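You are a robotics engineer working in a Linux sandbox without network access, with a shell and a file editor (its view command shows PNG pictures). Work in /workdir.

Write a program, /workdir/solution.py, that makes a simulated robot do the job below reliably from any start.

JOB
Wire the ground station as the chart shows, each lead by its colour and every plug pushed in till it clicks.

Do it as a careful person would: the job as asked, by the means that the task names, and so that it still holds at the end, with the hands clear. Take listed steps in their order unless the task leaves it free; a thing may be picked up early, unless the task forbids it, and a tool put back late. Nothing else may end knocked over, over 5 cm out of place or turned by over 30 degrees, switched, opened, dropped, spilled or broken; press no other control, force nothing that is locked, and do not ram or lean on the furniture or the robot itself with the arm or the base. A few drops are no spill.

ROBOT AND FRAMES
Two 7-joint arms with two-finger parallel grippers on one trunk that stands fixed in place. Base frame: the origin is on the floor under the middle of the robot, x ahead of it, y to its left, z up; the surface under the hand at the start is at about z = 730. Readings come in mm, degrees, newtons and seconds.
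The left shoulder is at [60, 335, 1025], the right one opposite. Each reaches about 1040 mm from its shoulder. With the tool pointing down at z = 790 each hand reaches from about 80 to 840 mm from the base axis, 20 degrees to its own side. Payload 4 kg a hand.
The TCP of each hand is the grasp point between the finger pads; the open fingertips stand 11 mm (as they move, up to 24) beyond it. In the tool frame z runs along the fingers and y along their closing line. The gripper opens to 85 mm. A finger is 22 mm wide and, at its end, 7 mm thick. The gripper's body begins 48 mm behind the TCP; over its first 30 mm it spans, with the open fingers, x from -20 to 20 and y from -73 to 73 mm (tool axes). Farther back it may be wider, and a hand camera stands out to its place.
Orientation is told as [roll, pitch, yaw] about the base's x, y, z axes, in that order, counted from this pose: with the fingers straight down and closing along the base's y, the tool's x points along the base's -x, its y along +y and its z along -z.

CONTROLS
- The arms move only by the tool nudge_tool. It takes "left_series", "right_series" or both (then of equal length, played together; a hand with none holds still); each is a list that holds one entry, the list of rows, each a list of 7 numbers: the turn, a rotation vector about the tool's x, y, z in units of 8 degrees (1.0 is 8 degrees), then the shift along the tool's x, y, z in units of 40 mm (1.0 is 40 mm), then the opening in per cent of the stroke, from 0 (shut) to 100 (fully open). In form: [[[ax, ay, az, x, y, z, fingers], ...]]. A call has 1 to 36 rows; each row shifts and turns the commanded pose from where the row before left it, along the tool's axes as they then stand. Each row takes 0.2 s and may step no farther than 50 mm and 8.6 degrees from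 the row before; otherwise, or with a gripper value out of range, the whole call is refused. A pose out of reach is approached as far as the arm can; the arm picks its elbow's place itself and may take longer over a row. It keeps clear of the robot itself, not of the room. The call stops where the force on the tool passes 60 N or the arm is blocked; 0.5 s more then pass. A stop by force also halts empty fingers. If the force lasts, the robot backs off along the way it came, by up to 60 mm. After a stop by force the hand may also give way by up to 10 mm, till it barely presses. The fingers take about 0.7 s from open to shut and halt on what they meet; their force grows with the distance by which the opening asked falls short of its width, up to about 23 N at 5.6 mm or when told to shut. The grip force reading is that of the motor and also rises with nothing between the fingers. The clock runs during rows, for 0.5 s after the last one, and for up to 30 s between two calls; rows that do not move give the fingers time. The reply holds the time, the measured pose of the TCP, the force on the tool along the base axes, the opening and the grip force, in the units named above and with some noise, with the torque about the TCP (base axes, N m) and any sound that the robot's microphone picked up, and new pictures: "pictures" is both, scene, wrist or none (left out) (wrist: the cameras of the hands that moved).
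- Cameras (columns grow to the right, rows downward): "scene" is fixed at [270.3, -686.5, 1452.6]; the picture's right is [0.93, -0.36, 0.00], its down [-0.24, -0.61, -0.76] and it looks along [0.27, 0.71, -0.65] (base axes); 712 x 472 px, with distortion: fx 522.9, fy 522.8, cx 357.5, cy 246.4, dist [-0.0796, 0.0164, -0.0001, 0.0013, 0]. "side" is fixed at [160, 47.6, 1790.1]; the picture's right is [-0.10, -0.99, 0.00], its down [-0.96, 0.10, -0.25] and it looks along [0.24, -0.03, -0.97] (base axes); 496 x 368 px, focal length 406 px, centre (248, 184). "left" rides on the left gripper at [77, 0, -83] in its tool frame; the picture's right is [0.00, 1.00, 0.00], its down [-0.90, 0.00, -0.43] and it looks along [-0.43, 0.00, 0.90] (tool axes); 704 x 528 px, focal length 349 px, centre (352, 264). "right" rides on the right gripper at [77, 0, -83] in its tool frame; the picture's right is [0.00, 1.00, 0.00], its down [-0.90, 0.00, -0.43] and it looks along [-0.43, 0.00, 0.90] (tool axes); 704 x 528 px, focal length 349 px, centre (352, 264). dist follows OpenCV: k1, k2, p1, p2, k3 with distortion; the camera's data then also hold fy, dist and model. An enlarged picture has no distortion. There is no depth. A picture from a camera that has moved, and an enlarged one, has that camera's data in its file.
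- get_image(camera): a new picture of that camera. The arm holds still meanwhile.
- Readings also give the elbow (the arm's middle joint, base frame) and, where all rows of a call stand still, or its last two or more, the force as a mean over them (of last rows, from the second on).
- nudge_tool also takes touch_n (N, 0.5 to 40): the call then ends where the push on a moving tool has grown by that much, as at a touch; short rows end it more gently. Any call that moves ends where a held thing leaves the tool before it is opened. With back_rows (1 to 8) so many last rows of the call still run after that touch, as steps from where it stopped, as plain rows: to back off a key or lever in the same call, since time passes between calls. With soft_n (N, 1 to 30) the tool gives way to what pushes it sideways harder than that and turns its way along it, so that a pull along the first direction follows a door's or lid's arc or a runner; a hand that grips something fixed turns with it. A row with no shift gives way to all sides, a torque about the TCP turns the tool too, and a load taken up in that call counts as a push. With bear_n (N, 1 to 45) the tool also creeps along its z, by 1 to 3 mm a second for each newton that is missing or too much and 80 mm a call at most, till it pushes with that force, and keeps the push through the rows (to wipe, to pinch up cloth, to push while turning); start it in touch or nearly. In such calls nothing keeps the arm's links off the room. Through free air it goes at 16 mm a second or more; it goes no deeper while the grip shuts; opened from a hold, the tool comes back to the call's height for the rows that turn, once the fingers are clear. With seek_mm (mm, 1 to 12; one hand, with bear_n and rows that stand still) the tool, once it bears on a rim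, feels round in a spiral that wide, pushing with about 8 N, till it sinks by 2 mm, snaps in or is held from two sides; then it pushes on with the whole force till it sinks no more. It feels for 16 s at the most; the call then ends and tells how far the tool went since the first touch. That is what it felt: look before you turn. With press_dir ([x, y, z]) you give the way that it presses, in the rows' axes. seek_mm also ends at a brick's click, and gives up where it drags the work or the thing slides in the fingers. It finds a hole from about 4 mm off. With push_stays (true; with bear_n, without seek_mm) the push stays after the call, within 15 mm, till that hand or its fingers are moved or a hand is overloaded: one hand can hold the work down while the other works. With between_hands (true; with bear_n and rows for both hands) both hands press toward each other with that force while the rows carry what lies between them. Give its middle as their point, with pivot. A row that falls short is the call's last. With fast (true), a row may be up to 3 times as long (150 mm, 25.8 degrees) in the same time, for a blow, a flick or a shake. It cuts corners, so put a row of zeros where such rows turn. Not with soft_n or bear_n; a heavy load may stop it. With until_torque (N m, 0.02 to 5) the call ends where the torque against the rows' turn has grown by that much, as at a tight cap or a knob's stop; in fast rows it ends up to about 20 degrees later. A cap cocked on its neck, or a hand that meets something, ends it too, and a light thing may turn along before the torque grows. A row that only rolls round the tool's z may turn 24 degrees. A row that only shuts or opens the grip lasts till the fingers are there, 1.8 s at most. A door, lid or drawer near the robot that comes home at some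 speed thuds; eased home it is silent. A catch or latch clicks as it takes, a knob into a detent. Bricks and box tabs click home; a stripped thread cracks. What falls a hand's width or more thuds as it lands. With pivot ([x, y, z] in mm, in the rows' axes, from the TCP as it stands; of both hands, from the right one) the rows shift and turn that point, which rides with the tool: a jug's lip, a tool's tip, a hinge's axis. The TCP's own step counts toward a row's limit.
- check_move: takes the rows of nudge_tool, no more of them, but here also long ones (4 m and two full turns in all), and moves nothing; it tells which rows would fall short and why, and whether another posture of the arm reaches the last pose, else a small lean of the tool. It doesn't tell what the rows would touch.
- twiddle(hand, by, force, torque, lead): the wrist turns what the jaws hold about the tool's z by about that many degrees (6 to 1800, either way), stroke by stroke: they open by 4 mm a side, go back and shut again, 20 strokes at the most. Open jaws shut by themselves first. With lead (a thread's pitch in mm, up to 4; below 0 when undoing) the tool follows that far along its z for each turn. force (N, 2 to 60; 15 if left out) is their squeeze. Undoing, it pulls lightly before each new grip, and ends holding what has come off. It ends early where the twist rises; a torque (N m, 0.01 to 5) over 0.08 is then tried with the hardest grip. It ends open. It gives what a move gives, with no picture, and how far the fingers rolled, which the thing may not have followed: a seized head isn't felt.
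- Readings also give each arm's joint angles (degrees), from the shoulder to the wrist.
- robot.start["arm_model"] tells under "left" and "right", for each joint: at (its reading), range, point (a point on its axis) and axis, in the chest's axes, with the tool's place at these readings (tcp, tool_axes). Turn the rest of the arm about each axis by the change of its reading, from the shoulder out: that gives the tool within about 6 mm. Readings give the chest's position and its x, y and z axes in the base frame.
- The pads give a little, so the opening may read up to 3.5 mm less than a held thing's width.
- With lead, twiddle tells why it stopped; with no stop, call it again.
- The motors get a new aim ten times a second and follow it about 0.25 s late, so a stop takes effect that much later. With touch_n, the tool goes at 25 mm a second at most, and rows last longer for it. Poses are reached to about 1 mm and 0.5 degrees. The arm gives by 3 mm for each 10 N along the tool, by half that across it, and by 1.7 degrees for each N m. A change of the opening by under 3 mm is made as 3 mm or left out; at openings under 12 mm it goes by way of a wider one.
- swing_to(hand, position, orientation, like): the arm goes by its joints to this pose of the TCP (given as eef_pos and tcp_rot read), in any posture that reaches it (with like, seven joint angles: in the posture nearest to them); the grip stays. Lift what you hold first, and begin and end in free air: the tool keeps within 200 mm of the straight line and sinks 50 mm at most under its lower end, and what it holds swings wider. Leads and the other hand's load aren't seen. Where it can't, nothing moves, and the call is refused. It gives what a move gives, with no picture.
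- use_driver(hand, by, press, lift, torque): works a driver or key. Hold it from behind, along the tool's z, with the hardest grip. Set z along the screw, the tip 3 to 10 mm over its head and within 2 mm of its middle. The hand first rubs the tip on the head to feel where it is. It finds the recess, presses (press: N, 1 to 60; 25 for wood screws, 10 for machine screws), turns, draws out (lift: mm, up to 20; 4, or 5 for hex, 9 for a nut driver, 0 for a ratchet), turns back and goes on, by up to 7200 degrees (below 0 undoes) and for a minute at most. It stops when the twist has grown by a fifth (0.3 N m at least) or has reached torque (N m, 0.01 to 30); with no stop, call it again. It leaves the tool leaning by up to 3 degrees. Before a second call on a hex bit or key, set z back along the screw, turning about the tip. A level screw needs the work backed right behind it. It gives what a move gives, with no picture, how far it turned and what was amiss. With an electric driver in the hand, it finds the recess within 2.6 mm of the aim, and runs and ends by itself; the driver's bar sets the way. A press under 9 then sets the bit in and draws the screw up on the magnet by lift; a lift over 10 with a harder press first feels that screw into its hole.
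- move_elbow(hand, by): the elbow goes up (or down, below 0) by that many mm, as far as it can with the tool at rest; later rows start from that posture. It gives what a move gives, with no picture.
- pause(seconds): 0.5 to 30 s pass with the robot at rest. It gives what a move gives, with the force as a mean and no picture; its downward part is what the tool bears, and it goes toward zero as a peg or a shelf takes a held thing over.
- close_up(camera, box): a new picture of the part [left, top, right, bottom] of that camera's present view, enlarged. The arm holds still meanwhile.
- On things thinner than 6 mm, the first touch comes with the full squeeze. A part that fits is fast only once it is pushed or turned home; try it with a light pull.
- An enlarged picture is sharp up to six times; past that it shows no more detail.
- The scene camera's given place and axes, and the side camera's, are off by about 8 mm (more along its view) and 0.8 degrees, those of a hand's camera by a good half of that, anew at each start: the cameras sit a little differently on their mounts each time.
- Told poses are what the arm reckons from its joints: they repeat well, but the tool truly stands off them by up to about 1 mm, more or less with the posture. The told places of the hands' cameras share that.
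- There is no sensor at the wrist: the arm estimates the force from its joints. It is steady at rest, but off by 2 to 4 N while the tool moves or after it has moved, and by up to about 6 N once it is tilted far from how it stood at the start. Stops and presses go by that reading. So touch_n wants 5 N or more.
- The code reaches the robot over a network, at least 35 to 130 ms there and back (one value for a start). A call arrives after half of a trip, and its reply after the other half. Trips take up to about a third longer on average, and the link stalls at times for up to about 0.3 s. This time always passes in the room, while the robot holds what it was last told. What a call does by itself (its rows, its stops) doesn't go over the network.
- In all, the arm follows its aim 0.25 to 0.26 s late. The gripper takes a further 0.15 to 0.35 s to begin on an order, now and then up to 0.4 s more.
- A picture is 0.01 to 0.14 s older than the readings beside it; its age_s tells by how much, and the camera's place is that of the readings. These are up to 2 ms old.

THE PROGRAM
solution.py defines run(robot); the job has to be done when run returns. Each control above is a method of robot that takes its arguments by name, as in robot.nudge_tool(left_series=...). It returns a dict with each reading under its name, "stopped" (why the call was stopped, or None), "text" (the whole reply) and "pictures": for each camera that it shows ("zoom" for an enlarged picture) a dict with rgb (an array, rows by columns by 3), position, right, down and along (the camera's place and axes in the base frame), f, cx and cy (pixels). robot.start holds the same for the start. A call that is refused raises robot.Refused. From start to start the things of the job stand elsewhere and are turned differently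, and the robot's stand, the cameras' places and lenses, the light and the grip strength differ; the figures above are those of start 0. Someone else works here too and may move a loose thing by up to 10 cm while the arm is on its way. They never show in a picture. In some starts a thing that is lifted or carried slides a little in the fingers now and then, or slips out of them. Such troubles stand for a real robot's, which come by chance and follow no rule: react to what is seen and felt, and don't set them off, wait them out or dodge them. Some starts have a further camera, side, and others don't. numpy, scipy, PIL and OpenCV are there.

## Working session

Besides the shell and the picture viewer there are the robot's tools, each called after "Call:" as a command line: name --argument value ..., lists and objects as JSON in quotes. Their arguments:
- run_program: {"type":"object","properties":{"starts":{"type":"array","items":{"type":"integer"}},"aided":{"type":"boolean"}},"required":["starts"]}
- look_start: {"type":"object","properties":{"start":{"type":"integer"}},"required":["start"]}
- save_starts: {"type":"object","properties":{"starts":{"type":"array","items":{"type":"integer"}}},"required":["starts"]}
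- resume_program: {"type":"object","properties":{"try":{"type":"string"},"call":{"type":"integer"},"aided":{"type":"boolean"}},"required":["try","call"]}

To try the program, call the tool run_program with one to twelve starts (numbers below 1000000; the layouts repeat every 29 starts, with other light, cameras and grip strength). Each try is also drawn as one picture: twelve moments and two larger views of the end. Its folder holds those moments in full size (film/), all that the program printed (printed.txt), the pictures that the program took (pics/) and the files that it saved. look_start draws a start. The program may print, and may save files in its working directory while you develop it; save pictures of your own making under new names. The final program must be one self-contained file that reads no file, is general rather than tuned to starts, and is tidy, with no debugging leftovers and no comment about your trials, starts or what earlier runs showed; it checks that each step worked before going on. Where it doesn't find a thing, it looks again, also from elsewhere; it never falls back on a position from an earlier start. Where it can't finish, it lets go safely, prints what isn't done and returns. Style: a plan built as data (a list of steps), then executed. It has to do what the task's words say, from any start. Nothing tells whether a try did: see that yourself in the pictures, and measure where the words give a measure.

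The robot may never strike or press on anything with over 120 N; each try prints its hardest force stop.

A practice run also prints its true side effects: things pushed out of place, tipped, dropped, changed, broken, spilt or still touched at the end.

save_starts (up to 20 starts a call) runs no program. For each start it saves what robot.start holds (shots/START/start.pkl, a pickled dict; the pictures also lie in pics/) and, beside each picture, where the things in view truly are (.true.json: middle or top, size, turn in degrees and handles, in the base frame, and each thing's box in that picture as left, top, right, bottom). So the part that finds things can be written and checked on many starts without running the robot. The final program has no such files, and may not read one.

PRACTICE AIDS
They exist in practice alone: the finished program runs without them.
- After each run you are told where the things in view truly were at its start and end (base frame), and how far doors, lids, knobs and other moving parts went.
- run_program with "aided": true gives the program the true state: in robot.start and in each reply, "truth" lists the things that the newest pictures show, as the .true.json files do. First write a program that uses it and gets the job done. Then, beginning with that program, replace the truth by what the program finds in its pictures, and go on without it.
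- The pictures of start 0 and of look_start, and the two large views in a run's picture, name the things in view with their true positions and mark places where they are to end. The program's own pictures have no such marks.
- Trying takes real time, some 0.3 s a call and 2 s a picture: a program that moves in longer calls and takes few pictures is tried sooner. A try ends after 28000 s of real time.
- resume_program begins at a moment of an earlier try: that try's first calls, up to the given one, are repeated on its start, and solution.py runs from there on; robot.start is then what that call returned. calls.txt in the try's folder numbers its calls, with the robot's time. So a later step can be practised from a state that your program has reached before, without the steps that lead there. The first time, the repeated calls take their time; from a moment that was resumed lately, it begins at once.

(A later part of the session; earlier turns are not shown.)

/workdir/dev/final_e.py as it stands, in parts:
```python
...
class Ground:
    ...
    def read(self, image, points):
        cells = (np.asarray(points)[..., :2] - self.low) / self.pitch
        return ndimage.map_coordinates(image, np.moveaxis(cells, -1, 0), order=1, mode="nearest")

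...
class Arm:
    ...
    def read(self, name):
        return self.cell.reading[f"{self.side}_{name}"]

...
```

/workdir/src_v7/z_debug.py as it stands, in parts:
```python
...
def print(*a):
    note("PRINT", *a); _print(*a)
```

View /tmp/m.png

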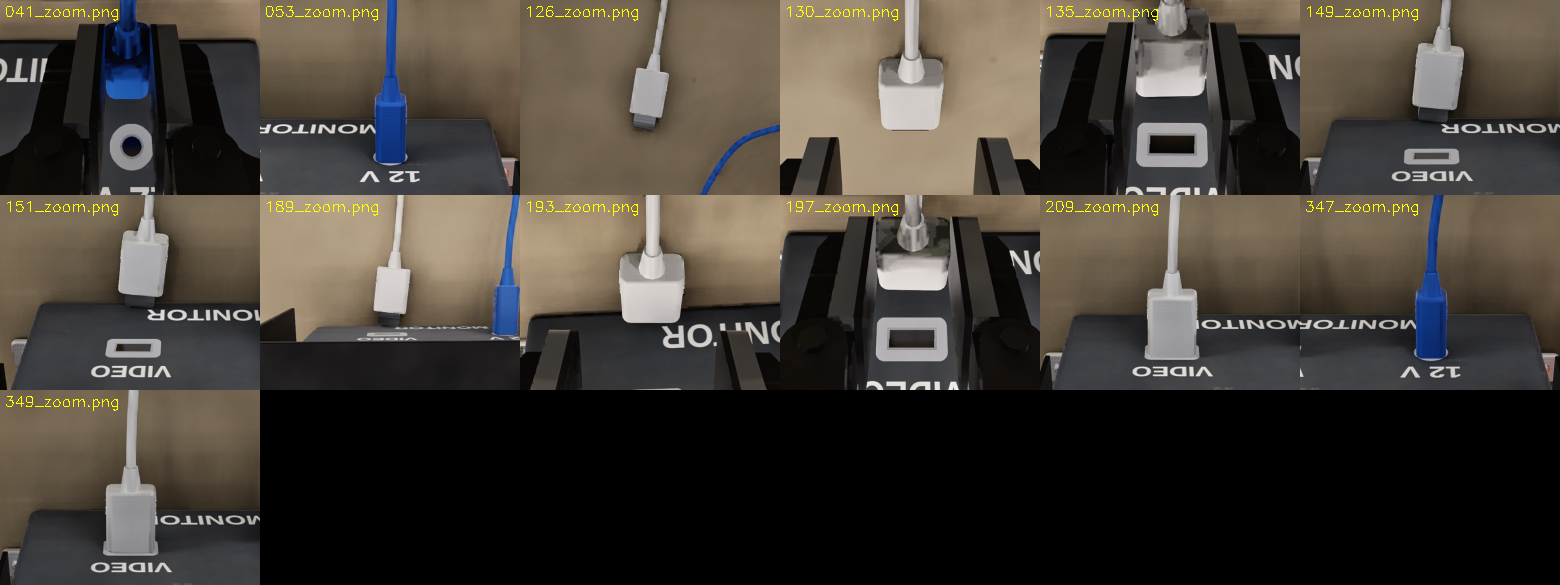

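Call:
run_program --starts '[12008,12010,12011,12013,12014,12015,12017,12018,12019,12021,12022,12023]'

```text
start 12008: the program ran to its end; ended at 467 s after 258 calls; force stops 0; side effects: none; picture: runs/053_start12008/film.png
truly, at the start (base frame, mm): yellow lead middle [389.0, 238.0, 733.0]; yellow plug middle [460.0, 297.0, 736.0], turned -81.0 degrees; yellow plug middle [474.0, 203.0, 736.0], turned -82.0 degrees; red lead middle [361.0, 149.0, 733.0]; red plug middle [451.0, 162.0, 736.0], turned -113.0 degrees; red plug middle [412.0, 75.0, 736.0], turned -114.0 degrees; blue lead middle [367.0, -73.0, 733.0]; blue plug middle [459.0, -51.0, 736.0], turned -111.0 degrees; blue plug middle [422.0, -150.0, 736.0], turned -111.0 degrees; white lead middle [299.0, 36.0, 732.0]; white plug middle [446.0, 343.0, 736.0], turned -93.0 degrees; white plug middle [413.0, -286.0, 736.0], turned -93.0 degrees
truly, at the end (base frame, mm): yellow lead middle [435.0, 235.0, 762.0]; yellow plug middle [513.0, 290.0, 770.0], turned -90.0 degrees; yellow plug middle [513.0, 180.0, 770.0], turned -90.0 degrees; red lead middle [436.0, 63.0, 763.0]; red plug middle [511.0, 120.0, 770.0], turned -90.0 degrees; red plug middle [511.0, 5.0, 770.0], turned -90.0 degrees; blue lead middle [436.0, -122.0, 762.0]; blue plug middle [511.0, -55.0, 770.0], turned -90.0 degrees; blue plug middle [511.0, -190.0, 770.0], turned -90.0 degrees; white lead middle [357.0, 40.0, 740.0]; white plug middle [510.0, 350.0, 770.0], turned -90.0 degrees; white plug middle [510.0, -260.0, 770.0], turned -89.0 degrees
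All leads are wired.

start 12010: the program ran to its end; ended at 478 s after 263 calls; force stops 0; side effects: none; picture: runs/053_start12010/film.png
truly, at the start (base frame, mm): yellow lead middle [427.0, 103.0, 733.0]; yellow plug middle [509.0, 146.0, 736.0], turned -93.0 degrees; yellow plug middle [504.0, 51.0, 736.0], turned -93.0 degrees; red lead middle [426.0, -38.0, 733.0]; red plug middle [513.0, -14.0, 736.0], turned -106.0 degrees; red plug middle [487.0, -105.0, 736.0], turned -106.0 degrees; blue lead middle [409.0, -170.0, 733.0]; blue plug middle [504.0, -169.0, 736.0], turned -123.0 degrees; blue plug middle [446.0, -257.0, 736.0], turned -123.0 degrees; white lead middle [321.0, 8.0, 715.0]; white plug middle [503.0, 305.0, 736.0], turned -94.0 degrees; white plug middle [413.0, -318.0, 736.0], turned -98.0 degrees; wiring chart middle [809.0, 12.0, 863.0], turned -96.0 degrees
truly, at the end (base frame, mm): yellow lead middle [485.0, 135.0, 763.0]; yellow plug middle [563.0, 190.0, 770.0], turned -90.0 degrees; yellow plug middle [563.0, 80.0, 770.0], turned -90.0 degrees; red lead middle [486.0, -37.0, 762.0]; red plug middle [561.0, 20.0, 770.0], turned -90.0 degrees; red plug middle [561.0, -95.0, 770.0], turned -90.0 degrees; blue lead middle [486.0, -222.0, 762.0]; blue plug middle [561.0, -155.0, 770.0], turned -90.0 degrees; blue plug middle [561.0, -290.0, 770.0], turned -90.0 degrees; white lead middle [413.0, -41.0, 740.0]; white plug middle [560.0, 250.0, 771.0], turned -90.0 degrees; white plug middle [561.0, -360.0, 770.0], turned -90.0 degrees
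the right arm could not swing: it found no way there; nothing moved
All leads are wired.

start 12011: the program ran to its end; ended at 483 s after 262 calls; force stops 0; side effects: none; picture: runs/053_start12011/film.png
truly, at the start (base frame, mm): yellow lead middle [432.0, 246.0, 733.0]; yellow plug middle [524.0, 254.0, 736.0], turned -116.0 degrees; yellow plug middle [482.0, 169.0, 736.0], turned -116.0 degrees; red lead middle [383.0, 41.0, 733.0]; red plug middle [430.0, 118.0, 736.0], turned -63.0 degrees; red plug middle [473.0, 33.0, 736.0], turned -63.0 degrees; blue lead middle [440.0, -131.0, 733.0]; blue plug middle [526.0, -91.0, 736.0], turned -99.0 degrees; blue plug middle [509.0, -195.0, 736.0], turned -99.0 degrees; white lead middle [341.0, 20.0, 732.0]; white plug middle [487.0, 328.0, 736.0], turned -93.0 degrees; white plug middle [456.0, -301.0, 736.0], turned -93.0 degrees
truly, at the end (base frame, mm): yellow lead middle [485.0, 235.0, 761.0]; yellow plug middle [563.0, 290.0, 770.0], turned -90.0 degrees; yellow plug middle [563.0, 180.0, 770.0], turned -90.0 degrees; red lead middle [485.0, 62.0, 764.0]; red plug middle [561.0, 120.0, 771.0], turned -90.0 degrees; red plug middle [561.0, 5.0, 770.0], turned -90.0 degrees; blue lead middle [486.0, -123.0, 761.0]; blue plug middle [561.0, -55.0, 770.0], turned -90.0 degrees; blue plug middle [561.0, -190.0, 770.0], turned -90.0 degrees; white lead middle [409.0, 37.0, 740.0]; white plug middle [560.0, 350.0, 770.0], turned -90.0 degrees; white plug middle [560.0, -260.0, 771.0], turned -90.0 degrees
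All leads are wired.

start 12013: the program ran to its end; ended at 434 s after 247 calls; force stops 0; side effects: none; picture: runs/053_start12013/film.png
truly, at the start (base frame, mm): yellow lead middle [495.0, 192.0, 733.0]; yellow plug middle [581.0, 227.0, 736.0], turned -99.0 degrees; yellow plug middle [566.0, 133.0, 736.0], turned -99.0 degrees; red lead middle [476.0, -8.0, 733.0]; red plug middle [534.0, 61.0, 736.0], turned -72.0 degrees; red plug middle [564.0, -29.0, 736.0], turned -72.0 degrees; blue lead middle [424.0, -206.0, 733.0]; blue plug middle [508.0, -163.0, 736.0], turned -96.0 degrees; blue plug middle [496.0, -267.0, 736.0], turned -96.0 degrees; white lead middle [391.0, -20.0, 732.0]; white plug middle [514.0, 298.0, 736.0], turned -89.0 degrees; white plug middle [530.0, -332.0, 736.0], turned -88.0 degrees
truly, at the end (base frame, mm): yellow lead middle [535.0, 135.0, 763.0]; yellow plug middle [613.0, 190.0, 770.0], turned -90.0 degrees; yellow plug middle [613.0, 80.0, 770.0], turned -90.0 degrees; red lead middle [536.0, -37.0, 762.0]; red plug middle [611.0, 20.0, 770.0], turned -90.0 degrees; red plug middle [611.0, -95.0, 770.0], turned -90.0 degrees; blue lead middle [536.0, -222.0, 761.0]; blue plug middle [611.0, -155.0, 770.0], turned -90.0 degrees; blue plug middle [611.0, -290.0, 770.0], turned -90.0 degrees; white lead middle [459.0, -43.0, 740.0]; white plug middle [610.0, 250.0, 770.0], turned -90.0 degrees; white plug middle [611.0, -359.0, 770.0], turned -91.0 degrees
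All leads are wired.

start 12014: the program ran to its end; ended at 526 s after 293 calls; force stops 0; side effects: none; picture: runs/053_start12014/film.png
truly, at the start (base frame, mm): yellow lead middle [393.0, 247.0, 733.0]; yellow plug middle [478.0, 282.0, 736.0], turned -99.0 degrees; yellow plug middle [464.0, 188.0, 736.0], turned -99.0 degrees; red lead middle [411.0, 47.0, 733.0]; red plug middle [486.0, 108.0, 736.0], turned -79.0 degrees; red plug middle [488.0, 1.0, 737.0], turned -87.0 degrees; blue lead middle [423.0, -39.0, 734.0]; blue plug middle [516.0, -35.0, 736.0], turned -121.0 degrees; blue plug middle [464.0, -125.0, 736.0], turned -122.0 degrees; white lead middle [309.0, 40.0, 690.0]; white plug middle [408.0, 360.0, 737.0], turned -76.0 degrees; white plug middle [470.0, -262.0, 736.0], turned -104.0 degrees; wiring chart middle [794.0, 213.0, 863.0], turned -92.0 degrees
truly, at the end (base frame, mm): yellow lead middle [485.0, 235.0, 763.0]; yellow plug middle [563.0, 290.0, 770.0], turned -90.0 degrees; yellow plug middle [563.0, 180.0, 770.0], turned -90.0 degrees; red lead middle [487.0, 66.0, 758.0]; red plug middle [561.0, 120.0, 770.0], turned -90.0 degrees; red plug middle [561.0, 5.0, 770.0], turned -90.0 degrees; blue lead middle [486.0, -121.0, 761.0]; blue plug middle [560.0, -55.0, 769.0], turned -90.0 degrees; blue plug middle [561.0, -189.0, 770.0], turned -92.0 degrees; white lead middle [406.0, 40.0, 740.0]; white plug middle [560.0, 350.0, 771.0], turned -90.0 degrees; white plug middle [560.0, -260.0, 770.0], turned -90.0 degrees
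wire_next_plug: the fingers met something above the blue plug
All leads are wired.

start 12015: the program ran to its end; ended at 458 s after 255 calls; force stops 0; side effects: none; picture: runs/053_start12015/film.png
truly, at the start (base frame, mm): yellow lead middle [399.0, 182.0, 733.0]; yellow plug middle [478.0, 230.0, 736.0], turned -90.0 degrees; yellow plug middle [479.0, 135.0, 736.0], turned -90.0 degrees; red lead middle [320.0, 77.0, 733.0]; red plug middle [407.0, 99.0, 736.0], turned -108.0 degrees; red plug middle [379.0, 9.0, 736.0], turned -108.0 degrees; blue lead middle [317.0, -164.0, 733.0]; blue plug middle [395.0, -110.0, 736.0], turned -89.0 degrees; blue plug middle [397.0, -215.0, 736.0], turned -89.0 degrees; white lead middle [286.0, 19.0, 732.0]; white plug middle [435.0, 325.0, 736.0], turned -93.0 degrees; white plug middle [398.0, -303.0, 736.0], turned -93.0 degrees; wiring chart middle [763.0, 18.0, 863.0], turned -93.0 degrees
truly, at the end (base frame, mm): yellow lead middle [435.0, 185.0, 763.0]; yellow plug middle [513.0, 240.0, 770.0], turned -90.0 degrees; yellow plug middle [513.0, 130.0, 770.0], turned -90.0 degrees; red lead middle [436.0, 13.0, 764.0]; red plug middle [511.0, 70.0, 771.0], turned -90.0 degrees; red plug middle [511.0, -45.0, 770.0], turned -90.0 degrees; blue lead middle [436.0, -173.0, 762.0]; blue plug middle [511.0, -105.0, 770.0], turned -89.0 degrees; blue plug middle [511.0, -240.0, 770.0], turned -90.0 degrees; white lead middle [358.0, 4.0, 740.0]; white plug middle [510.0, 300.0, 771.0], turned -90.0 degrees; white plug middle [510.0, -310.0, 770.0], turned -90.0 degrees
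All leads are wired.

start 12017: the program ran to its end; ended at 537 s after 282 calls; force stops 0; side effects: none; picture: runs/053_start12017/film.png
truly, at the start (base frame, mm): yellow lead middle [361.0, 154.0, 733.0]; yellow plug middle [441.0, 202.0, 736.0], turned -90.0 degrees; yellow plug middle [440.0, 106.0, 736.0], turned -90.0 degrees; red lead middle [435.0, -59.0, 733.0]; red plug middle [503.0, 2.0, 736.0], turned -80.0 degrees; red plug middle [519.0, -92.0, 736.0], turned -80.0 degrees; blue lead middle [339.0, -107.0, 733.0]; blue plug middle [422.0, -61.0, 736.0], turned -94.0 degrees; blue plug middle [414.0, -160.0, 736.0], turned -90.0 degrees; white lead middle [318.0, 44.0, 707.0]; white plug middle [477.0, 354.0, 736.0], turned -83.0 degrees; white plug middle [433.0, -273.0, 736.0], turned -98.0 degrees
truly, at the end (base frame, mm): yellow lead middle [485.0, 185.0, 761.0]; yellow plug middle [563.0, 240.0, 770.0], turned -90.0 degrees; yellow plug middle [563.0, 130.0, 770.0], turned -90.0 degrees; red lead middle [486.0, 12.0, 762.0]; red plug middle [561.0, 70.0, 770.0], turned -90.0 degrees; red plug middle [561.0, -45.0, 769.0], turned -90.0 degrees; blue lead middle [486.0, -173.0, 762.0]; blue plug middle [561.0, -105.0, 770.0], turned -90.0 degrees; blue plug middle [561.0, -240.0, 770.0], turned -90.0 degrees; white lead middle [407.0, 1.0, 740.0]; white plug middle [560.0, 300.0, 771.0], turned -90.0 degrees; white plug middle [560.0, -310.0, 769.0], turned -90.0 degrees
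All leads are wired.

start 12018: the program ran to its end; ended at 503 s after 262 calls; force stops 0; side effects: none; picture: runs/053_start12018/film.png
truly, at the start (base frame, mm): yellow lead middle [435.0, 124.0, 733.0]; yellow plug middle [483.0, 202.0, 736.0], turned -63.0 degrees; yellow plug middle [527.0, 118.0, 736.0], turned -62.0 degrees; red lead middle [468.0, 18.0, 733.0]; red plug middle [555.0, 41.0, 736.0], turned -107.0 degrees; red plug middle [528.0, -50.0, 736.0], turned -107.0 degrees; blue lead middle [384.0, -179.0, 733.0]; blue plug middle [478.0, -167.0, 736.0], turned -117.0 degrees; blue plug middle [431.0, -261.0, 736.0], turned -117.0 degrees; white lead middle [400.0, 46.0, 730.0]; white plug middle [395.0, 377.0, 736.0], turned -77.0 degrees; white plug middle [534.0, -237.0, 736.0], turned -77.0 degrees
truly, at the end (base frame, mm): yellow lead middle [535.0, 135.0, 763.0]; yellow plug middle [613.0, 190.0, 770.0], turned -90.0 degrees; yellow plug middle [613.0, 80.0, 770.0], turned -90.0 degrees; red lead middle [536.0, -37.0, 762.0]; red plug middle [611.0, 20.0, 770.0], turned -90.0 degrees; red plug middle [611.0, -95.0, 770.0], turned -90.0 degrees; blue lead middle [536.0, -225.0, 761.0]; blue plug middle [611.0, -155.0, 770.0], turned -90.0 degrees; blue plug middle [611.0, -290.0, 770.0], turned -90.0 degrees; white lead middle [525.0, -43.0, 748.0]; white plug middle [610.0, 250.0, 771.0], turned -91.0 degrees; white plug middle [610.0, -360.0, 770.0], turned -90.0 degrees
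All leads are wired.

start 12019: the program ran to its end; ended at 453 s after 250 calls; force stops 0; side effects: none; picture: runs/053_start12019/film.png
truly, at the start (base frame, mm): yellow lead middle [387.0, 121.0, 733.0]; yellow plug middle [479.0, 135.0, 736.0], turned -112.0 degrees; yellow plug middle [443.0, 47.0, 736.0], turned -112.0 degrees; red lead middle [398.0, -58.0, 733.0]; red plug middle [475.0, -10.0, 736.0], turned -90.0 degrees; red plug middle [475.0, -106.0, 736.0], turned -90.0 degrees; blue lead middle [348.0, -194.0, 733.0]; blue plug middle [435.0, -177.0, 736.0], turned -116.0 degrees; blue plug middle [407.0, -267.0, 736.0], turned -108.0 degrees; white lead middle [291.0, -123.0, 730.0]; white plug middle [363.0, 211.0, 736.0], turned -79.0 degrees; white plug middle [481.0, -408.0, 736.0], turned -79.0 degrees; wiring chart middle [817.0, 44.0, 863.0], turned -100.0 degrees
truly, at the end (base frame, mm): yellow lead middle [435.0, 85.0, 763.0]; yellow plug middle [513.0, 140.0, 770.0], turned -90.0 degrees; yellow plug middle [513.0, 30.0, 770.0], turned -90.0 degrees; red lead middle [436.0, -88.0, 763.0]; red plug middle [511.0, -30.0, 770.0], turned -90.0 degrees; red plug middle [511.0, -145.0, 770.0], turned -90.0 degrees; blue lead middle [436.0, -273.0, 761.0]; blue plug middle [511.0, -205.0, 770.0], turned -90.0 degrees; blue plug middle [511.0, -340.0, 770.0], turned -89.0 degrees; white lead middle [357.0, -111.0, 740.0]; white plug middle [510.0, 200.0, 771.0], turned -90.0 degrees; white plug middle [510.0, -410.0, 771.0], turned -90.0 degrees
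All leads are wired.

start 12021: the program ran to its end; ended at 635 s after 333 calls; force stops 0; side effects: none; picture: runs/053_start12021/film.png
truly, at the start (base frame, mm): yellow lead middle [435.0, 193.0, 733.0]; yellow plug middle [502.0, 257.0, 736.0], turned -77.0 degrees; yellow plug middle [523.0, 165.0, 736.0], turned -77.0 degrees; red lead middle [497.0, 57.0, 733.0]; red plug middle [577.0, 99.0, 736.0], turned -95.0 degrees; red plug middle [570.0, 4.0, 736.0], turned -94.0 degrees; blue lead middle [465.0, 32.0, 734.0]; blue plug middle [557.0, 51.0, 736.0], turned -112.0 degrees; blue plug middle [518.0, -46.0, 736.0], turned -113.0 degrees; white lead middle [401.0, 15.0, 732.0]; white plug middle [524.0, 333.0, 736.0], turned -89.0 degrees; white plug middle [539.0, -297.0, 736.0], turned -89.0 degrees
truly, at the end (base frame, mm): yellow lead middle [535.0, 235.0, 762.0]; yellow plug middle [613.0, 290.0, 770.0], turned -90.0 degrees; yellow plug middle [613.0, 180.0, 770.0], turned -90.0 degrees; red lead middle [536.0, 63.0, 762.0]; red plug middle [611.0, 120.0, 770.0], turned -90.0 degrees; red plug middle [611.0, 5.0, 770.0], turned -90.0 degrees; blue lead middle [535.0, -122.0, 762.0]; blue plug middle [611.0, -55.0, 770.0], turned -90.0 degrees; blue plug middle [611.0, -189.0, 770.0], turned -92.0 degrees; white lead middle [460.0, 34.0, 739.0]; white plug middle [610.0, 350.0, 770.0], turned -90.0 degrees; white plug middle [610.0, -260.0, 769.0], turned -90.0 degrees
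All leads are wired.

start 12022: the program ran to its end; ended at 421 s after 239 calls; force stops 0; side effects: none; picture: runs/053_start12022/film.png
truly, at the start (base frame, mm): yellow lead middle [473.0, 225.0, 733.0]; yellow plug middle [562.0, 253.0, 736.0], turned -104.0 degrees; yellow plug middle [539.0, 160.0, 736.0], turned -104.0 degrees; red lead middle [497.0, 47.0, 733.0]; red plug middle [587.0, 45.0, 736.0], turned -123.0 degrees; red plug middle [535.0, -35.0, 736.0], turned -123.0 degrees; blue lead middle [414.0, -96.0, 733.0]; blue plug middle [460.0, -13.0, 736.0], turned -63.0 degrees; blue plug middle [508.0, -107.0, 736.0], turned -63.0 degrees; white lead middle [397.0, 90.0, 732.0]; white plug middle [547.0, 396.0, 736.0], turned -94.0 degrees; white plug middle [507.0, -233.0, 736.0], turned -94.0 degrees
truly, at the end (base frame, mm): yellow lead middle [535.0, 235.0, 763.0]; yellow plug middle [613.0, 290.0, 770.0], turned -90.0 degrees; yellow plug middle [613.0, 180.0, 770.0], turned -90.0 degrees; red lead middle [536.0, 63.0, 761.0]; red plug middle [611.0, 120.0, 770.0], turned -90.0 degrees; red plug middle [611.0, 5.0, 769.0], turned -90.0 degrees; blue lead middle [536.0, -122.0, 760.0]; blue plug middle [611.0, -55.0, 770.0], turned -90.0 degrees; blue plug middle [611.0, -190.0, 770.0], turned -90.0 degrees; white lead middle [462.0, 59.0, 739.0]; white plug middle [610.0, 350.0, 770.0], turned -90.0 degrees; white plug middle [610.0, -260.0, 770.0], turned -90.0 degrees
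All leads are wired.

start 12023: the program ran to its end; ended at 472 s after 260 calls; force stops 0; side effects: none; picture: runs/053_start12023/film.png
truly, at the start (base frame, mm): yellow lead middle [400.0, 269.0, 733.0]; yellow plug middle [486.0, 302.0, 736.0], turned -100.0 degrees; yellow plug middle [469.0, 209.0, 736.0], turned -100.0 degrees; red lead middle [411.0, 22.0, 733.0]; red plug middle [480.0, 82.0, 736.0], turned -81.0 degrees; red plug middle [495.0, -12.0, 736.0], turned -81.0 degrees; blue lead middle [329.0, -134.0, 734.0]; blue plug middle [398.0, -69.0, 736.0], turned -80.0 degrees; blue plug middle [416.0, -173.0, 736.0], turned -81.0 degrees; white lead middle [309.0, 37.0, 708.0]; white plug middle [379.0, 376.0, 736.0], turned -71.0 degrees; white plug middle [490.0, -243.0, 736.0], turned -80.0 degrees; wiring chart middle [806.0, 37.0, 863.0], turned -78.0 degrees
truly, at the end (base frame, mm): yellow lead middle [485.0, 235.0, 763.0]; yellow plug middle [563.0, 290.0, 770.0], turned -90.0 degrees; yellow plug middle [563.0, 180.0, 770.0], turned -90.0 degrees; red lead middle [486.0, 62.0, 763.0]; red plug middle [561.0, 120.0, 770.0], turned -90.0 degrees; red plug middle [561.0, 5.0, 770.0], turned -89.0 degrees; blue lead middle [487.0, -123.0, 757.0]; blue plug middle [561.0, -55.0, 771.0], turned -90.0 degrees; blue plug middle [561.0, -190.0, 770.0], turned -90.0 degrees; white lead middle [436.0, 68.0, 743.0]; white plug middle [559.0, 350.0, 771.0], turned -90.0 degrees; white plug middle [560.0, -260.0, 770.0], turned -90.0 degrees
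All leads are wired.
```

```bash
cd /workdir && cmp solution.py dev/final_e.py && grep -nE "note\(|note_|DBG|pickle|open\(|imwrite|truth|TODO|start [0-9]|trial" solution.py; python3 -m pyflakes solution.py 2>&1 | head; python3 - <<'E'
import ast,re,collections
s=open('/workdir/solution.py').read(); t=ast.parse(s)
names=[n.name for n in ast.walk(t) if isinstance(n,(ast.FunctionDef,ast.ClassDef))]
names+=[x.id for n in t.body if isinstance(n,ast.Assign) for x in n.targets if isinstance(x,ast.Name)]
print('unused:',[n for n in names if len(re.findall(r'\b'+n+r'\b',s))<2])
# unused locals
for f in ast.walk(t):
    if isinstance(f,ast.FunctionDef):
        st={n.id for n in ast.walk(f) if isinstance(n,ast.Name) and isinstance(n.ctx,ast.Store)}|{a.arg for a in f.args.args}
        ld={n.id for n in ast.walk(f) if isinstance(n,ast.Name) and isinstance(n.ctx,ast.Load)}
        u=st-ld-{'_','self'}
        if u: print(f.name,u)
E
grep -nE "#" solution.py | cut -c1-150; sed -n '/^def build_plan/,$p' solution.py
```

```text
python3.13: No module named pyflakes
unused: []
survey {'usable'}
22:# ---------------------------------------------------------------- the job and its parts
46:# The grey rim round a socket and the hole in it, each as half width, half height and corner radius.
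49:# The units as boxes: lowest and highest corner.
51:    ((0, -88, 0), (76, 28, 70)),          # recorder
52:    ((0, -258, 0), (76, -142, 70)),       # receiver
53:    ((50, -255, 70), (76, -145, 125)),    # its aerials
54:    ((0, -438, 0), (96, -312, 80)),       # battery
55:    ((0, -659, 0), (50, -491, 186)),      # monitor
56:    ((-20, -659, 72), (0, -491, 186)),    # its hood
59:# Each lead with the width and height of its plugs' bodies and the lengths of their pins and of its cord.
67:BODY = 14.0      # from a plug's middle to either end of its body
68:TAIL = 24.0      # from its middle to the end of the strain relief
75:# ---------------------------------------------------------------- geometry
150:# ---------------------------------------------------------------- pictures
255:# ---------------------------------------------------------------- sockets
392:# ---------------------------------------------------------------- plugs
546:# ---------------------------------------------------------------- cords
548:LINK = 4.0               # between the points of a traced cord
579:    shown["red"] = shown["reddish"]          # a red cord blurs to orange where it crosses a yellow one
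597:# ---------------------------------------------------------------- the robot
600:FINGER = 24.0            # how far the nearly shut fingertips stand beyond the TCP
602:WRIST = 310.0            # from the TCP back to the wrist's middle
604:POSTURE = [-15, 28, -60, 70, 25, 95, 143]        # joint angles with the elbow up and outward; both arms mirror them
606:TRAVEL_Z = 225.0         # a TCP at this height is above everything on the table's near half
608:PUSH = np.array([0.99, 0.0, 0.14])       # into the units' fronts, a little upward as the arm sags under a push
659:        self.unwound = False         # whether the arm has been brought into its best posture since the last survey
660:        self.squint = 0.0            # how far aside from the fingers' middle the camera sees what they hold
813:        self.popped = False          # whether a plug was heard to come out
869:# ---------------------------------------------------------------- what lies on the table
871:# A loose end of a lead: its cord is traced on the table, as a camera at the eye sees it there.
874:# A place for the fingers: so far behind the front of a plug's body, aside from its middle and lifted over
875:# cords that lie beside it. The retreat is how far the plug must be drawn back from under a cord at its front.
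878:CROWDED = 45.0           # a place for the fingers with this penalty has something in their way
879:BARRED = 1000.0          # one with this penalty would catch a cord that hangs in the air
880:CORD = 4.0               # a cord's thickness
1100:# ---------------------------------------------------------------- planning a move
1102:HOVER = 45.0             # how far above its hold the hand takes its last look at a plug
1103:CARRY_Z = 62.0           # a plug at this height passes over those that are plugged in
1104:STAND_OFF = 14.0         # from the pin's tip to the unit while the plug is measured in the fingers
1105:WIRING_LEANS = (25, 16, 30, 35, 28, 6, 40)       # the fingers' lean on a plug that is pushed in, the handiest first
1251:# ---------------------------------------------------------------- the job
1253:HOME = 3.0               # a plug whose body stands no farther off its unit is home
1254:MOST_EFFORTS = 14        # after so many tries a socket is given up
1256:# Where the pair of hands looks from: over the leads, then farther out, then beside and between the units.
1263:        self.wired = {}                  # socket -> colour of the plug that is in it
1264:        self.home = {}                   # socket whose plug has clicked -> the gap that was seen just after
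1265:        self.checked = set()             # sockets that were found in order since a lead was last touched
1266:        self.doubted = []                # sockets to look at again, since a plug was heard to come out
1268:        self.efforts = Counter()         # per socket, the tries at wiring it so far
1269:        self.pulls = Counter()           # per lead, how often it was drawn by its cord
1270:        self.spots = Counter()           # per place of the table, how often a plug was laid down there
1271:        self.snagged = set()             # leads that held the hand back when their plug was carried
1272:        self.phantoms = []               # places where a survey showed a plug, but a closer look did not
1273:        self.prepared = None             # the socket for which a plug has just been laid ready
1275:    # ------------------------------------------------------------ finding the station
1303:    # ------------------------------------------------------------ looking at the leads
1362:    # ------------------------------------------------------------ handling a lead
1545:    # ------------------------------------------------------------ steps
def build_plan():
    plan = [Step(Job.find_station, (), 2, True), Step(Job.calibrate_cameras, (), 2, True)]
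    plan += [Step(Job.wire_next_plug, (), 6, False) for _ in SOCKETS]
    plan += [Step(Job.check_socket, (socket,), 4, False) for socket in 2 * list(SOCKETS)]
    return plan


def execute(job, step):
    """Try a step till it works; tells whether it did."""
    for _ in range(step.tries):
        try:
            step.action(job, *step.arguments)
            return True
        except Exception as trouble:
            print(f"{step.action.__name__}: {trouble}")
    return False


def run(robot):
    job = Job(robot)
    for step in build_plan():
        if not execute(job, step) and step.vital:
            break
    execute(job, Step(Job.park, (), 2, False))
    missing = [socket for socket in SOCKETS if socket not in job.home]
    print("Not done, no plug is home at: " + ", ".join(missing) if missing else "All leads are wired.")
```

Call:
run_program --starts '[12024,12026,12027,12028,12029,12033,12034,12025,12009,12006,12030,12020]'

```text
start 12024: the program ran to its end; ended at 423 s after 241 calls; force stops 0; side effects: none; picture: runs/054_start12024/film.png
truly, at the start (base frame, mm): yellow lead middle [420.0, 186.0, 733.0]; yellow plug middle [507.0, 217.0, 736.0], turned -101.0 degrees; yellow plug middle [489.0, 124.0, 736.0], turned -101.0 degrees; red lead middle [473.0, 17.0, 733.0]; red plug middle [557.0, 51.0, 736.0], turned -100.0 degrees; red plug middle [540.0, -43.0, 736.0], turned -100.0 degrees; blue lead middle [494.0, -156.0, 733.0]; blue plug middle [580.0, -117.0, 736.0], turned -99.0 degrees; blue plug middle [563.0, -221.0, 736.0], turned -99.0 degrees; white lead middle [367.0, 66.0, 707.0]; white plug middle [535.0, 372.0, 736.0], turned -86.0 degrees; white plug middle [473.0, -254.0, 736.0], turned -98.0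 degrees
truly, at the end (base frame, mm): yellow lead middle [535.0, 185.0, 763.0]; yellow plug middle [613.0, 240.0, 770.0], turned -90.0 degrees; yellow plug middle [613.0, 130.0, 770.0], turned -90.0 degrees; red lead middle [536.0, 13.0, 762.0]; red plug middle [611.0, 70.0, 770.0], turned -90.0 degrees; red plug middle [611.0, -45.0, 770.0], turned -90.0 degrees; blue lead middle [536.0, -172.0, 762.0]; blue plug middle [611.0, -105.0, 770.0], turned -90.0 degrees; blue plug middle [611.0, -240.0, 770.0], turned -90.0 degrees; white lead middle [461.0, 9.0, 740.0]; white plug middle [610.0, 300.0, 770.0], turned -90.0 degrees; white plug middle [611.0, -309.0, 770.0], turned -90.0 degrees
All leads are wired.

start 12026: the program ran to its end; ended at 493 s after 271 calls; force stops 0; side effects: none; picture: runs/054_start12026/film.png
truly, at the start (base frame, mm): yellow lead middle [539.0, 75.0, 733.0]; yellow plug middle [614.0, 129.0, 736.0], turned -86.0 degrees; yellow plug middle [621.0, 34.0, 736.0], turned -86.0 degrees; red lead middle [461.0, 77.0, 734.0]; red plug middle [552.0, 82.0, 737.0], turned -118.0 degrees; red plug middle [506.0, -2.0, 736.0], turned -119.0 degrees; blue lead middle [537.0, -237.0, 733.0]; blue plug middle [626.0, -204.0, 736.0], turned -103.0 degrees; blue plug middle [602.0, -306.0, 736.0], turned -103.0 degrees; white lead middle [445.0, -121.0, 732.0]; white plug middle [567.0, 198.0, 736.0], turned -88.0 degrees; white plug middle [586.0, -431.0, 736.0], turned -88.0 degrees
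truly, at the end (base frame, mm): yellow lead middle [585.0, 85.0, 761.0]; yellow plug middle [663.0, 140.0, 770.0], turned -90.0 degrees; yellow plug middle [663.0, 30.0, 770.0], turned -90.0 degrees; red lead middle [585.0, -87.0, 764.0]; red plug middle [660.0, -30.0, 771.0], turned -89.0 degrees; red plug middle [661.0, -145.0, 770.0], turned -90.0 degrees; blue lead middle [586.0, -272.0, 762.0]; blue plug middle [661.0, -205.0, 770.0], turned -90.0 degrees; blue plug middle [661.0, -340.0, 770.0], turned -90.0 degrees; white lead middle [508.0, -112.0, 740.0]; white plug middle [660.0, 200.0, 771.0], turned -90.0 degrees; white plug middle [661.0, -410.0, 770.0], turned -90.0 degrees
the left arm could not swing: it found no way there; nothing moved
All leads are wired.

start 12027: the program ran to its end; ended at 494 s after 268 calls; force stops 0; side effects: none; picture: runs/054_start12027/film.png
truly, at the start (base frame, mm): yellow lead middle [365.0, 159.0, 733.0]; yellow plug middle [428.0, 227.0, 736.0], turned -74.0 degrees; yellow plug middle [454.0, 136.0, 736.0], turned -74.0 degrees; red lead middle [414.0, -58.0, 733.0]; red plug middle [480.0, 5.0, 736.0], turned -78.0 degrees; red plug middle [500.0, -88.0, 736.0], turned -78.0 degrees; blue lead middle [347.0, -136.0, 736.0]; blue plug middle [425.0, -78.0, 737.0], turned -86.0 degrees; blue plug middle [426.0, -184.0, 737.0], turned -84.0 degrees; white lead middle [342.0, -9.0, 731.0]; white plug middle [412.0, 325.0, 736.0], turned -79.0 degrees; white plug middle [529.0, -295.0, 736.0], turned -79.0 degrees
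truly, at the end (base frame, mm): yellow lead middle [485.0, 185.0, 763.0]; yellow plug middle [563.0, 240.0, 770.0], turned -90.0 degrees; yellow plug middle [563.0, 130.0, 770.0], turned -90.0 degrees; red lead middle [486.0, 12.0, 763.0]; red plug middle [561.0, 70.0, 770.0], turned -90.0 degrees; red plug middle [561.0, -45.0, 770.0], turned -90.0 degrees; blue lead middle [486.0, -173.0, 762.0]; blue plug middle [561.0, -105.0, 770.0], turned -90.0 degrees; blue plug middle [561.0, -240.0, 770.0], turned -89.0 degrees; white lead middle [406.0, -10.0, 740.0]; white plug middle [560.0, 300.0, 771.0], turned -89.0 degrees; white plug middle [560.0, -310.0, 770.0], turned -90.0 degrees
All leads are wired.

start 12028: the program ran to its end; ended at 563 s after 303 calls; force stops 0; side effects: none; picture: runs/054_start12028/film.png
truly, at the start (base frame, mm): yellow lead middle [307.0, 165.0, 733.0]; yellow plug middle [369.0, 234.0, 736.0], turned -73.0 degrees; yellow plug middle [397.0, 143.0, 736.0], turned -73.0 degrees; red lead middle [344.0, 2.0, 733.0]; red plug middle [390.0, 80.0, 736.0], turned -63.0 degrees; red plug middle [434.0, -5.0, 736.0], turned -63.0 degrees; blue lead middle [284.0, -201.0, 733.0]; blue plug middle [353.0, -136.0, 736.0], turned -80.0 degrees; blue plug middle [371.0, -239.0, 736.0], turned -80.0 degrees; white lead middle [218.0, -6.0, 713.0]; white plug middle [405.0, 289.0, 736.0], turned -94.0 degrees; white plug middle [301.0, -332.0, 736.0], turned -98.0 degrees; wiring chart middle [732.0, 48.0, 863.0], turned -73.0 degrees
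truly, at the end (base frame, mm): yellow lead middle [385.0, 185.0, 761.0]; yellow plug middle [463.0, 240.0, 769.0], turned -90.0 degrees; yellow plug middle [463.0, 130.0, 770.0], turned -90.0 degrees; red lead middle [386.0, 12.0, 760.0]; red plug middle [461.0, 70.0, 769.0], turned -90.0 degrees; red plug middle [461.0, -45.0, 770.0], turned -90.0 degrees; blue lead middle [386.0, -173.0, 762.0]; blue plug middle [461.0, -105.0, 770.0], turned -90.0 degrees; blue plug middle [461.0, -240.0, 770.0], turned -90.0 degrees; white lead middle [307.0, -1.0, 740.0]; white plug middle [460.0, 300.0, 770.0], turned -89.0 degrees; white plug middle [460.0, -310.0, 770.0], turned -90.0 degrees
All leads are wired.

start 12029: the program ran to its end; ended at 513 s after 283 calls; force stops 0; side effects: none; picture: runs/054_start12029/film.png
truly, at the start (base frame, mm): yellow lead middle [547.0, 269.0, 733.0]; yellow plug middle [623.0, 322.0, 736.0], turned -86.0 degrees; yellow plug middle [629.0, 227.0, 736.0], turned -86.0 degrees; red lead middle [532.0, 100.0, 733.0]; red plug middle [582.0, 175.0, 736.0], turned -65.0 degrees; red plug middle [622.0, 89.0, 736.0], turned -65.0 degrees; blue lead middle [494.0, -56.0, 733.0]; blue plug middle [583.0, -73.0, 736.0], turned -137.0 degrees; blue plug middle [516.0, -150.0, 736.0], turned -135.0 degrees; white lead middle [434.0, 71.0, 732.0]; white plug middle [548.0, 391.0, 736.0], turned -87.0 degrees; white plug middle [582.0, -238.0, 736.0], turned -92.0 degrees
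truly, at the end (base frame, mm): yellow lead middle [585.0, 235.0, 761.0]; yellow plug middle [663.0, 290.0, 770.0], turned -90.0 degrees; yellow plug middle [663.0, 180.0, 770.0], turned -90.0 degrees; red lead middle [586.0, 62.0, 762.0]; red plug middle [661.0, 120.0, 769.0], turned -90.0 degrees; red plug middle [661.0, 5.0, 770.0], turned -90.0 degrees; blue lead middle [585.0, -123.0, 763.0]; blue plug middle [660.0, -55.0, 771.0], turned -89.0 degrees; blue plug middle [661.0, -190.0, 770.0], turned -90.0 degrees; white lead middle [507.0, 52.0, 740.0]; white plug middle [660.0, 350.0, 771.0], turned -90.0 degrees; white plug middle [660.0, -260.0, 770.0], turned -90.0 degrees
the left arm could not swing: it found no way there; nothing moved
wire_next_plug: the fingers do not hold the yellow plug
the right arm could not swing: it found no way there; nothing moved
All leads are wired.

start 12033: the program ran to its end; ended at 531 s after 278 calls; force stops 0; side effects: none; picture: runs/054_start12033/film.png
truly, at the start (base frame, mm): yellow lead middle [289.0, 223.0, 733.0]; yellow plug middle [352.0, 293.0, 736.0], turned -71.0 degrees; yellow plug middle [377.0, 201.0, 736.0], turned -72.0 degrees; red lead middle [304.0, 93.0, 733.0]; red plug middle [390.0, 122.0, 736.0], turned -103.0 degrees; red plug middle [369.0, 29.0, 736.0], turned -103.0 degrees; blue lead middle [232.0, -62.0, 736.0]; blue plug middle [315.0, -18.0, 737.0], turned -97.0 degrees; blue plug middle [305.0, -123.0, 737.0], turned -96.0 degrees; white lead middle [254.0, 41.0, 732.0]; white plug middle [415.0, 342.0, 736.0], turned -93.0 degrees; white plug middle [371.0, -287.0, 736.0], turned -94.0 degrees; wiring chart middle [691.0, 227.0, 863.0], turned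 -87.0 degrees
truly, at the end (base frame, mm): yellow lead middle [385.0, 235.0, 763.0]; yellow plug middle [463.0, 290.0, 770.0], turned -90.0 degrees; yellow plug middle [463.0, 180.0, 770.0], turned -90.0 degrees; red lead middle [386.0, 63.0, 763.0]; red plug middle [461.0, 120.0, 770.0], turned -90.0 degrees; red plug middle [461.0, 5.0, 770.0], turned -90.0 degrees; blue lead middle [385.0, -123.0, 762.0]; blue plug middle [461.0, -55.0, 770.0], turned -89.0 degrees; blue plug middle [461.0, -190.0, 770.0], turned -90.0 degrees; white lead middle [305.0, 44.0, 740.0]; white plug middle [460.0, 350.0, 771.0], turned -89.0 degrees; white plug middle [460.0, -260.0, 770.0], turned -90.0 degrees
All leads are wired.

start 12034: the program ran to its end; ended at 462 s after 249 calls; force stops 0; side effects: none; picture: runs/054_start12034/film.png
truly, at the start (base frame, mm): yellow lead middle [320.0, 132.0, 733.0]; yellow plug middle [392.0, 183.0, 736.0], turned -88.0 degrees; yellow plug middle [407.0, 91.0, 736.0], turned -88.0 degrees; red lead middle [279.0, -40.0, 736.0]; red plug middle [329.0, 33.0, 737.0], turned -69.0 degrees; red plug middle [371.0, -53.0, 736.0], turned -68.0 degrees; blue lead middle [325.0, -181.0, 733.0]; blue plug middle [418.0, -166.0, 736.0], turned -115.0 degrees; blue plug middle [374.0, -262.0, 736.0], turned -115.0 degrees; white lead middle [291.0, -5.0, 732.0]; white plug middle [424.0, 309.0, 736.0], turned -86.0 degrees; white plug middle [424.0, -321.0, 736.0], turned -90.0 degrees; wiring chart middle [746.0, 64.0, 863.0], turned -92.0 degrees
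truly, at the end (base frame, mm): yellow lead middle [385.0, 135.0, 763.0]; yellow plug middle [463.0, 190.0, 770.0], turned -90.0 degrees; yellow plug middle [463.0, 80.0, 770.0], turned -90.0 degrees; red lead middle [386.0, -38.0, 763.0]; red plug middle [461.0, 20.0, 770.0], turned -90.0 degrees; red plug middle [461.0, -95.0, 770.0], turned -90.0 degrees; blue lead middle [386.0, -223.0, 760.0]; blue plug middle [461.0, -155.0, 769.0], turned -90.0 degrees; blue plug middle [461.0, -290.0, 770.0], turned -90.0 degrees; white lead middle [322.0, -39.0, 740.0]; white plug middle [460.0, 250.0, 771.0], turned -90.0 degrees; white plug middle [460.0, -360.0, 770.0], turned -90.0 degrees
All leads are wired.

start 12025: the program ran to its end; ended at 830 s after 424 calls; force stops 0; side effects: none; picture: runs/054_start12025/film.png
truly, at the start (base frame, mm): yellow lead middle [408.0, 79.0, 733.0]; yellow plug middle [470.0, 147.0, 736.0], turned -73.0 degrees; yellow plug middle [498.0, 56.0, 737.0], turned -73.0 degrees; red lead middle [497.0, 75.0, 733.0]; red plug middle [578.0, 115.0, 736.0], turned -95.0 degrees; red plug middle [570.0, 20.0, 736.0], turned -95.0 degrees; blue lead middle [405.0, -170.0, 733.0]; blue plug middle [499.0, -162.0, 736.0], turned -118.0 degrees; blue plug middle [449.0, -254.0, 736.0], turned -118.0 degrees; white lead middle [512.0, 67.0, 734.0]; white plug middle [646.0, 382.0, 736.0], turned -96.0 degrees; white plug middle [576.0, -244.0, 736.0], turned -96.0 degrees
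truly, at the end (base frame, mm): yellow lead middle [547.0, 150.0, 761.0]; yellow plug middle [613.0, 190.0, 770.0], turned -90.0 degrees; yellow plug middle [613.0, 80.0, 770.0], turned -90.0 degrees; red lead middle [536.0, -36.0, 761.0]; red plug middle [611.0, 20.0, 770.0], turned -90.0 degrees; red plug middle [611.0, -95.0, 770.0], turned -90.0 degrees; blue lead middle [536.0, -223.0, 756.0]; blue plug middle [611.0, -155.0, 769.0], turned -90.0 degrees; blue plug middle [610.0, -290.0, 769.0], turned -90.0 degrees; white lead middle [506.0, -62.0, 747.0]; white plug middle [610.0, 250.0, 770.0], turned -90.0 degrees; white plug middle [611.0, -360.0, 770.0], turned -90.0 degrees
All leads are wired.

start 12009: the program ran to its end; ended at 658 s after 405 calls; force stops 0; side effects: none; picture: runs/054_start12009/film.png
truly, at the start (base frame, mm): yellow lead middle [343.0, 146.0, 733.0]; yellow plug middle [435.0, 139.0, 736.0], turned -125.0 degrees; yellow plug middle [380.0, 61.0, 736.0], turned -125.0 degrees; red lead middle [320.0, -106.0, 733.0]; red plug middle [365.0, -28.0, 736.0], turned -62.0 degrees; red plug middle [410.0, -111.0, 736.0], turned -62.0 degrees; blue lead middle [241.0, -247.0, 734.0]; blue plug middle [309.0, -182.0, 737.0], turned -79.0 degrees; blue plug middle [327.0, -284.0, 736.0], turned -80.0 degrees; white lead middle [271.0, -55.0, 733.0]; white plug middle [414.0, 258.0, 736.0], turned -93.0 degrees; white plug middle [386.0, -371.0, 736.0], turned -92.0 degrees; wiring chart middle [780.0, 127.0, 863.0], turned -90.0 degrees
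truly, at the end (base frame, mm): yellow lead middle [385.0, 135.0, 763.0]; yellow plug middle [463.0, 190.0, 770.0], turned -90.0 degrees; yellow plug middle [463.0, 80.0, 770.0], turned -90.0 degrees; red lead middle [386.0, -37.0, 761.0]; red plug middle [461.0, 20.0, 770.0], turned -90.0 degrees; red plug middle [461.0, -95.0, 770.0], turned -90.0 degrees; blue lead middle [388.0, -221.0, 754.0]; blue plug middle [461.0, -155.0, 770.0], turned -90.0 degrees; blue plug middle [461.0, -290.0, 770.0], turned -90.0 degrees; white lead middle [348.0, -62.0, 741.0]; white plug middle [460.0, 250.0, 770.0], turned -90.0 degrees; white plug middle [461.0, -360.0, 770.0], turned -90.0 degrees
All leads are wired.

start 12006: the program ran to its end; ended at 595 s after 319 calls; force stops 0; side effects: none; picture: runs/054_start12006/film.png
truly, at the start (base frame, mm): yellow lead middle [346.0, 42.0, 733.0]; yellow plug middle [437.0, 58.0, 736.0], turned -111.0 degrees; yellow plug middle [403.0, -30.0, 736.0], turned -111.0 degrees; red lead middle [343.0, -30.0, 734.0]; red plug middle [421.0, 17.0, 736.0], turned -90.0 degrees; red plug middle [419.0, -78.0, 736.0], turned -91.0 degrees; blue lead middle [336.0, -245.0, 733.0]; blue plug middle [392.0, -169.0, 736.0], turned -70.0 degrees; blue plug middle [428.0, -267.0, 736.0], turned -70.0 degrees; white lead middle [323.0, 89.0, 733.0]; white plug middle [457.0, 404.0, 736.0], turned -90.0 degrees; white plug middle [454.0, -226.0, 736.0], turned -92.0 degrees; wiring chart middle [810.0, 24.0, 863.0], turned -88.0 degrees
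truly, at the end (base frame, mm): yellow lead middle [435.0, 135.0, 763.0]; yellow plug middle [513.0, 190.0, 770.0], turned -90.0 degrees; yellow plug middle [513.0, 80.0, 770.0], turned -90.0 degrees; red lead middle [436.0, -37.0, 762.0]; red plug middle [511.0, 20.0, 770.0], turned -90.0 degrees; red plug middle [511.0, -95.0, 770.0], turned -90.0 degrees; blue lead middle [436.0, -223.0, 761.0]; blue plug middle [511.0, -155.0, 770.0], turned -90.0 degrees; blue plug middle [511.0, -290.0, 770.0], turned -89.0 degrees; white lead middle [363.0, -38.0, 740.0]; white plug middle [510.0, 250.0, 771.0], turned -90.0 degrees; white plug middle [511.0, -360.0, 770.0], turned -90.0 degrees
All leads are wired.

start 12030: the program ran to its end; ended at 534 s after 284 calls; force stops 0; side effects: none; picture: runs/054_start12030/film.png
truly, at the start (base frame, mm): yellow lead middle [476.0, 53.0, 733.0]; yellow plug middle [540.0, 121.0, 736.0], turned -74.0 degrees; yellow plug middle [565.0, 29.0, 736.0], turned -74.0 degrees; red lead middle [457.0, 28.0, 734.0]; red plug middle [538.0, 70.0, 736.0], turned -94.0 degrees; red plug middle [528.0, -24.0, 736.0], turned -93.0 degrees; blue lead middle [418.0, -133.0, 733.0]; blue plug middle [507.0, -101.0, 736.0], turned -104.0 degrees; blue plug middle [481.0, -203.0, 736.0], turned -104.0 degrees; white lead middle [364.0, -58.0, 696.0]; white plug middle [514.0, 255.0, 736.0], turned -73.0 degrees; white plug middle [484.0, -370.0, 736.0], turned -100.0 degrees
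truly, at the end (base frame, mm): yellow lead middle [535.0, 85.0, 762.0]; yellow plug middle [613.0, 140.0, 770.0], turned -90.0 degrees; yellow plug middle [613.0, 30.0, 770.0], turned -90.0 degrees; red lead middle [536.0, -87.0, 763.0]; red plug middle [611.0, -30.0, 770.0], turned -90.0 degrees; red plug middle [611.0, -145.0, 770.0], turned -90.0 degrees; blue lead middle [536.0, -272.0, 761.0]; blue plug middle [611.0, -205.0, 770.0], turned -90.0 degrees; blue plug middle [611.0, -340.0, 770.0], turned -90.0 degrees; white lead middle [456.0, -100.0, 740.0]; white plug middle [610.0, 200.0, 770.0], turned -90.0 degrees; white plug middle [610.0, -410.0, 770.0], turned -90.0 degrees
All leads are wired.

start 12020: the program ran to its end; ended at 558 s after 294 calls; force stops 0; side effects: none; picture: runs/054_start12020/film.png
truly, at the start (base frame, mm): yellow lead middle [349.0, 156.0, 733.0]; yellow plug middle [442.0, 155.0, 736.0], turned -122.0 degrees; yellow plug middle [392.0, 74.0, 736.0], turned -122.0 degrees; red lead middle [341.0, -52.0, 733.0]; red plug middle [409.0, 8.0, 736.0], turned -80.0 degrees; red plug middle [425.0, -86.0, 736.0], turned -80.0 degrees; blue lead middle [303.0, -193.0, 733.0]; blue plug middle [387.0, -149.0, 736.0], turned -96.0 degrees; blue plug middle [376.0, -253.0, 736.0], turned -96.0 degrees; white lead middle [249.0, -28.0, 649.0]; white plug middle [339.0, 279.0, 740.0], turned -62.0 degrees; white plug middle [358.0, -323.0, 740.0], turned -111.0 degrees
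truly, at the end (base frame, mm): yellow lead middle [435.0, 135.0, 763.0]; yellow plug middle [513.0, 190.0, 770.0], turned -90.0 degrees; yellow plug middle [513.0, 80.0, 770.0], turned -90.0 degrees; red lead middle [435.0, -37.0, 765.0]; red plug middle [511.0, 20.0, 770.0], turned -90.0 degrees; red plug middle [511.0, -95.0, 771.0], turned -90.0 degrees; blue lead middle [435.0, -223.0, 764.0]; blue plug middle [510.0, -155.0, 771.0], turned -90.0 degrees; blue plug middle [511.0, -290.0, 770.0], turned -89.0 degrees; white lead middle [356.0, -49.0, 739.0]; white plug middle [510.0, 250.0, 770.0], turned -90.0 degrees; white plug middle [510.0, -360.0, 769.0], turned -90.0 degrees
wire_next_plug: the left hand did not get where it was sent
All leads are wired.
```

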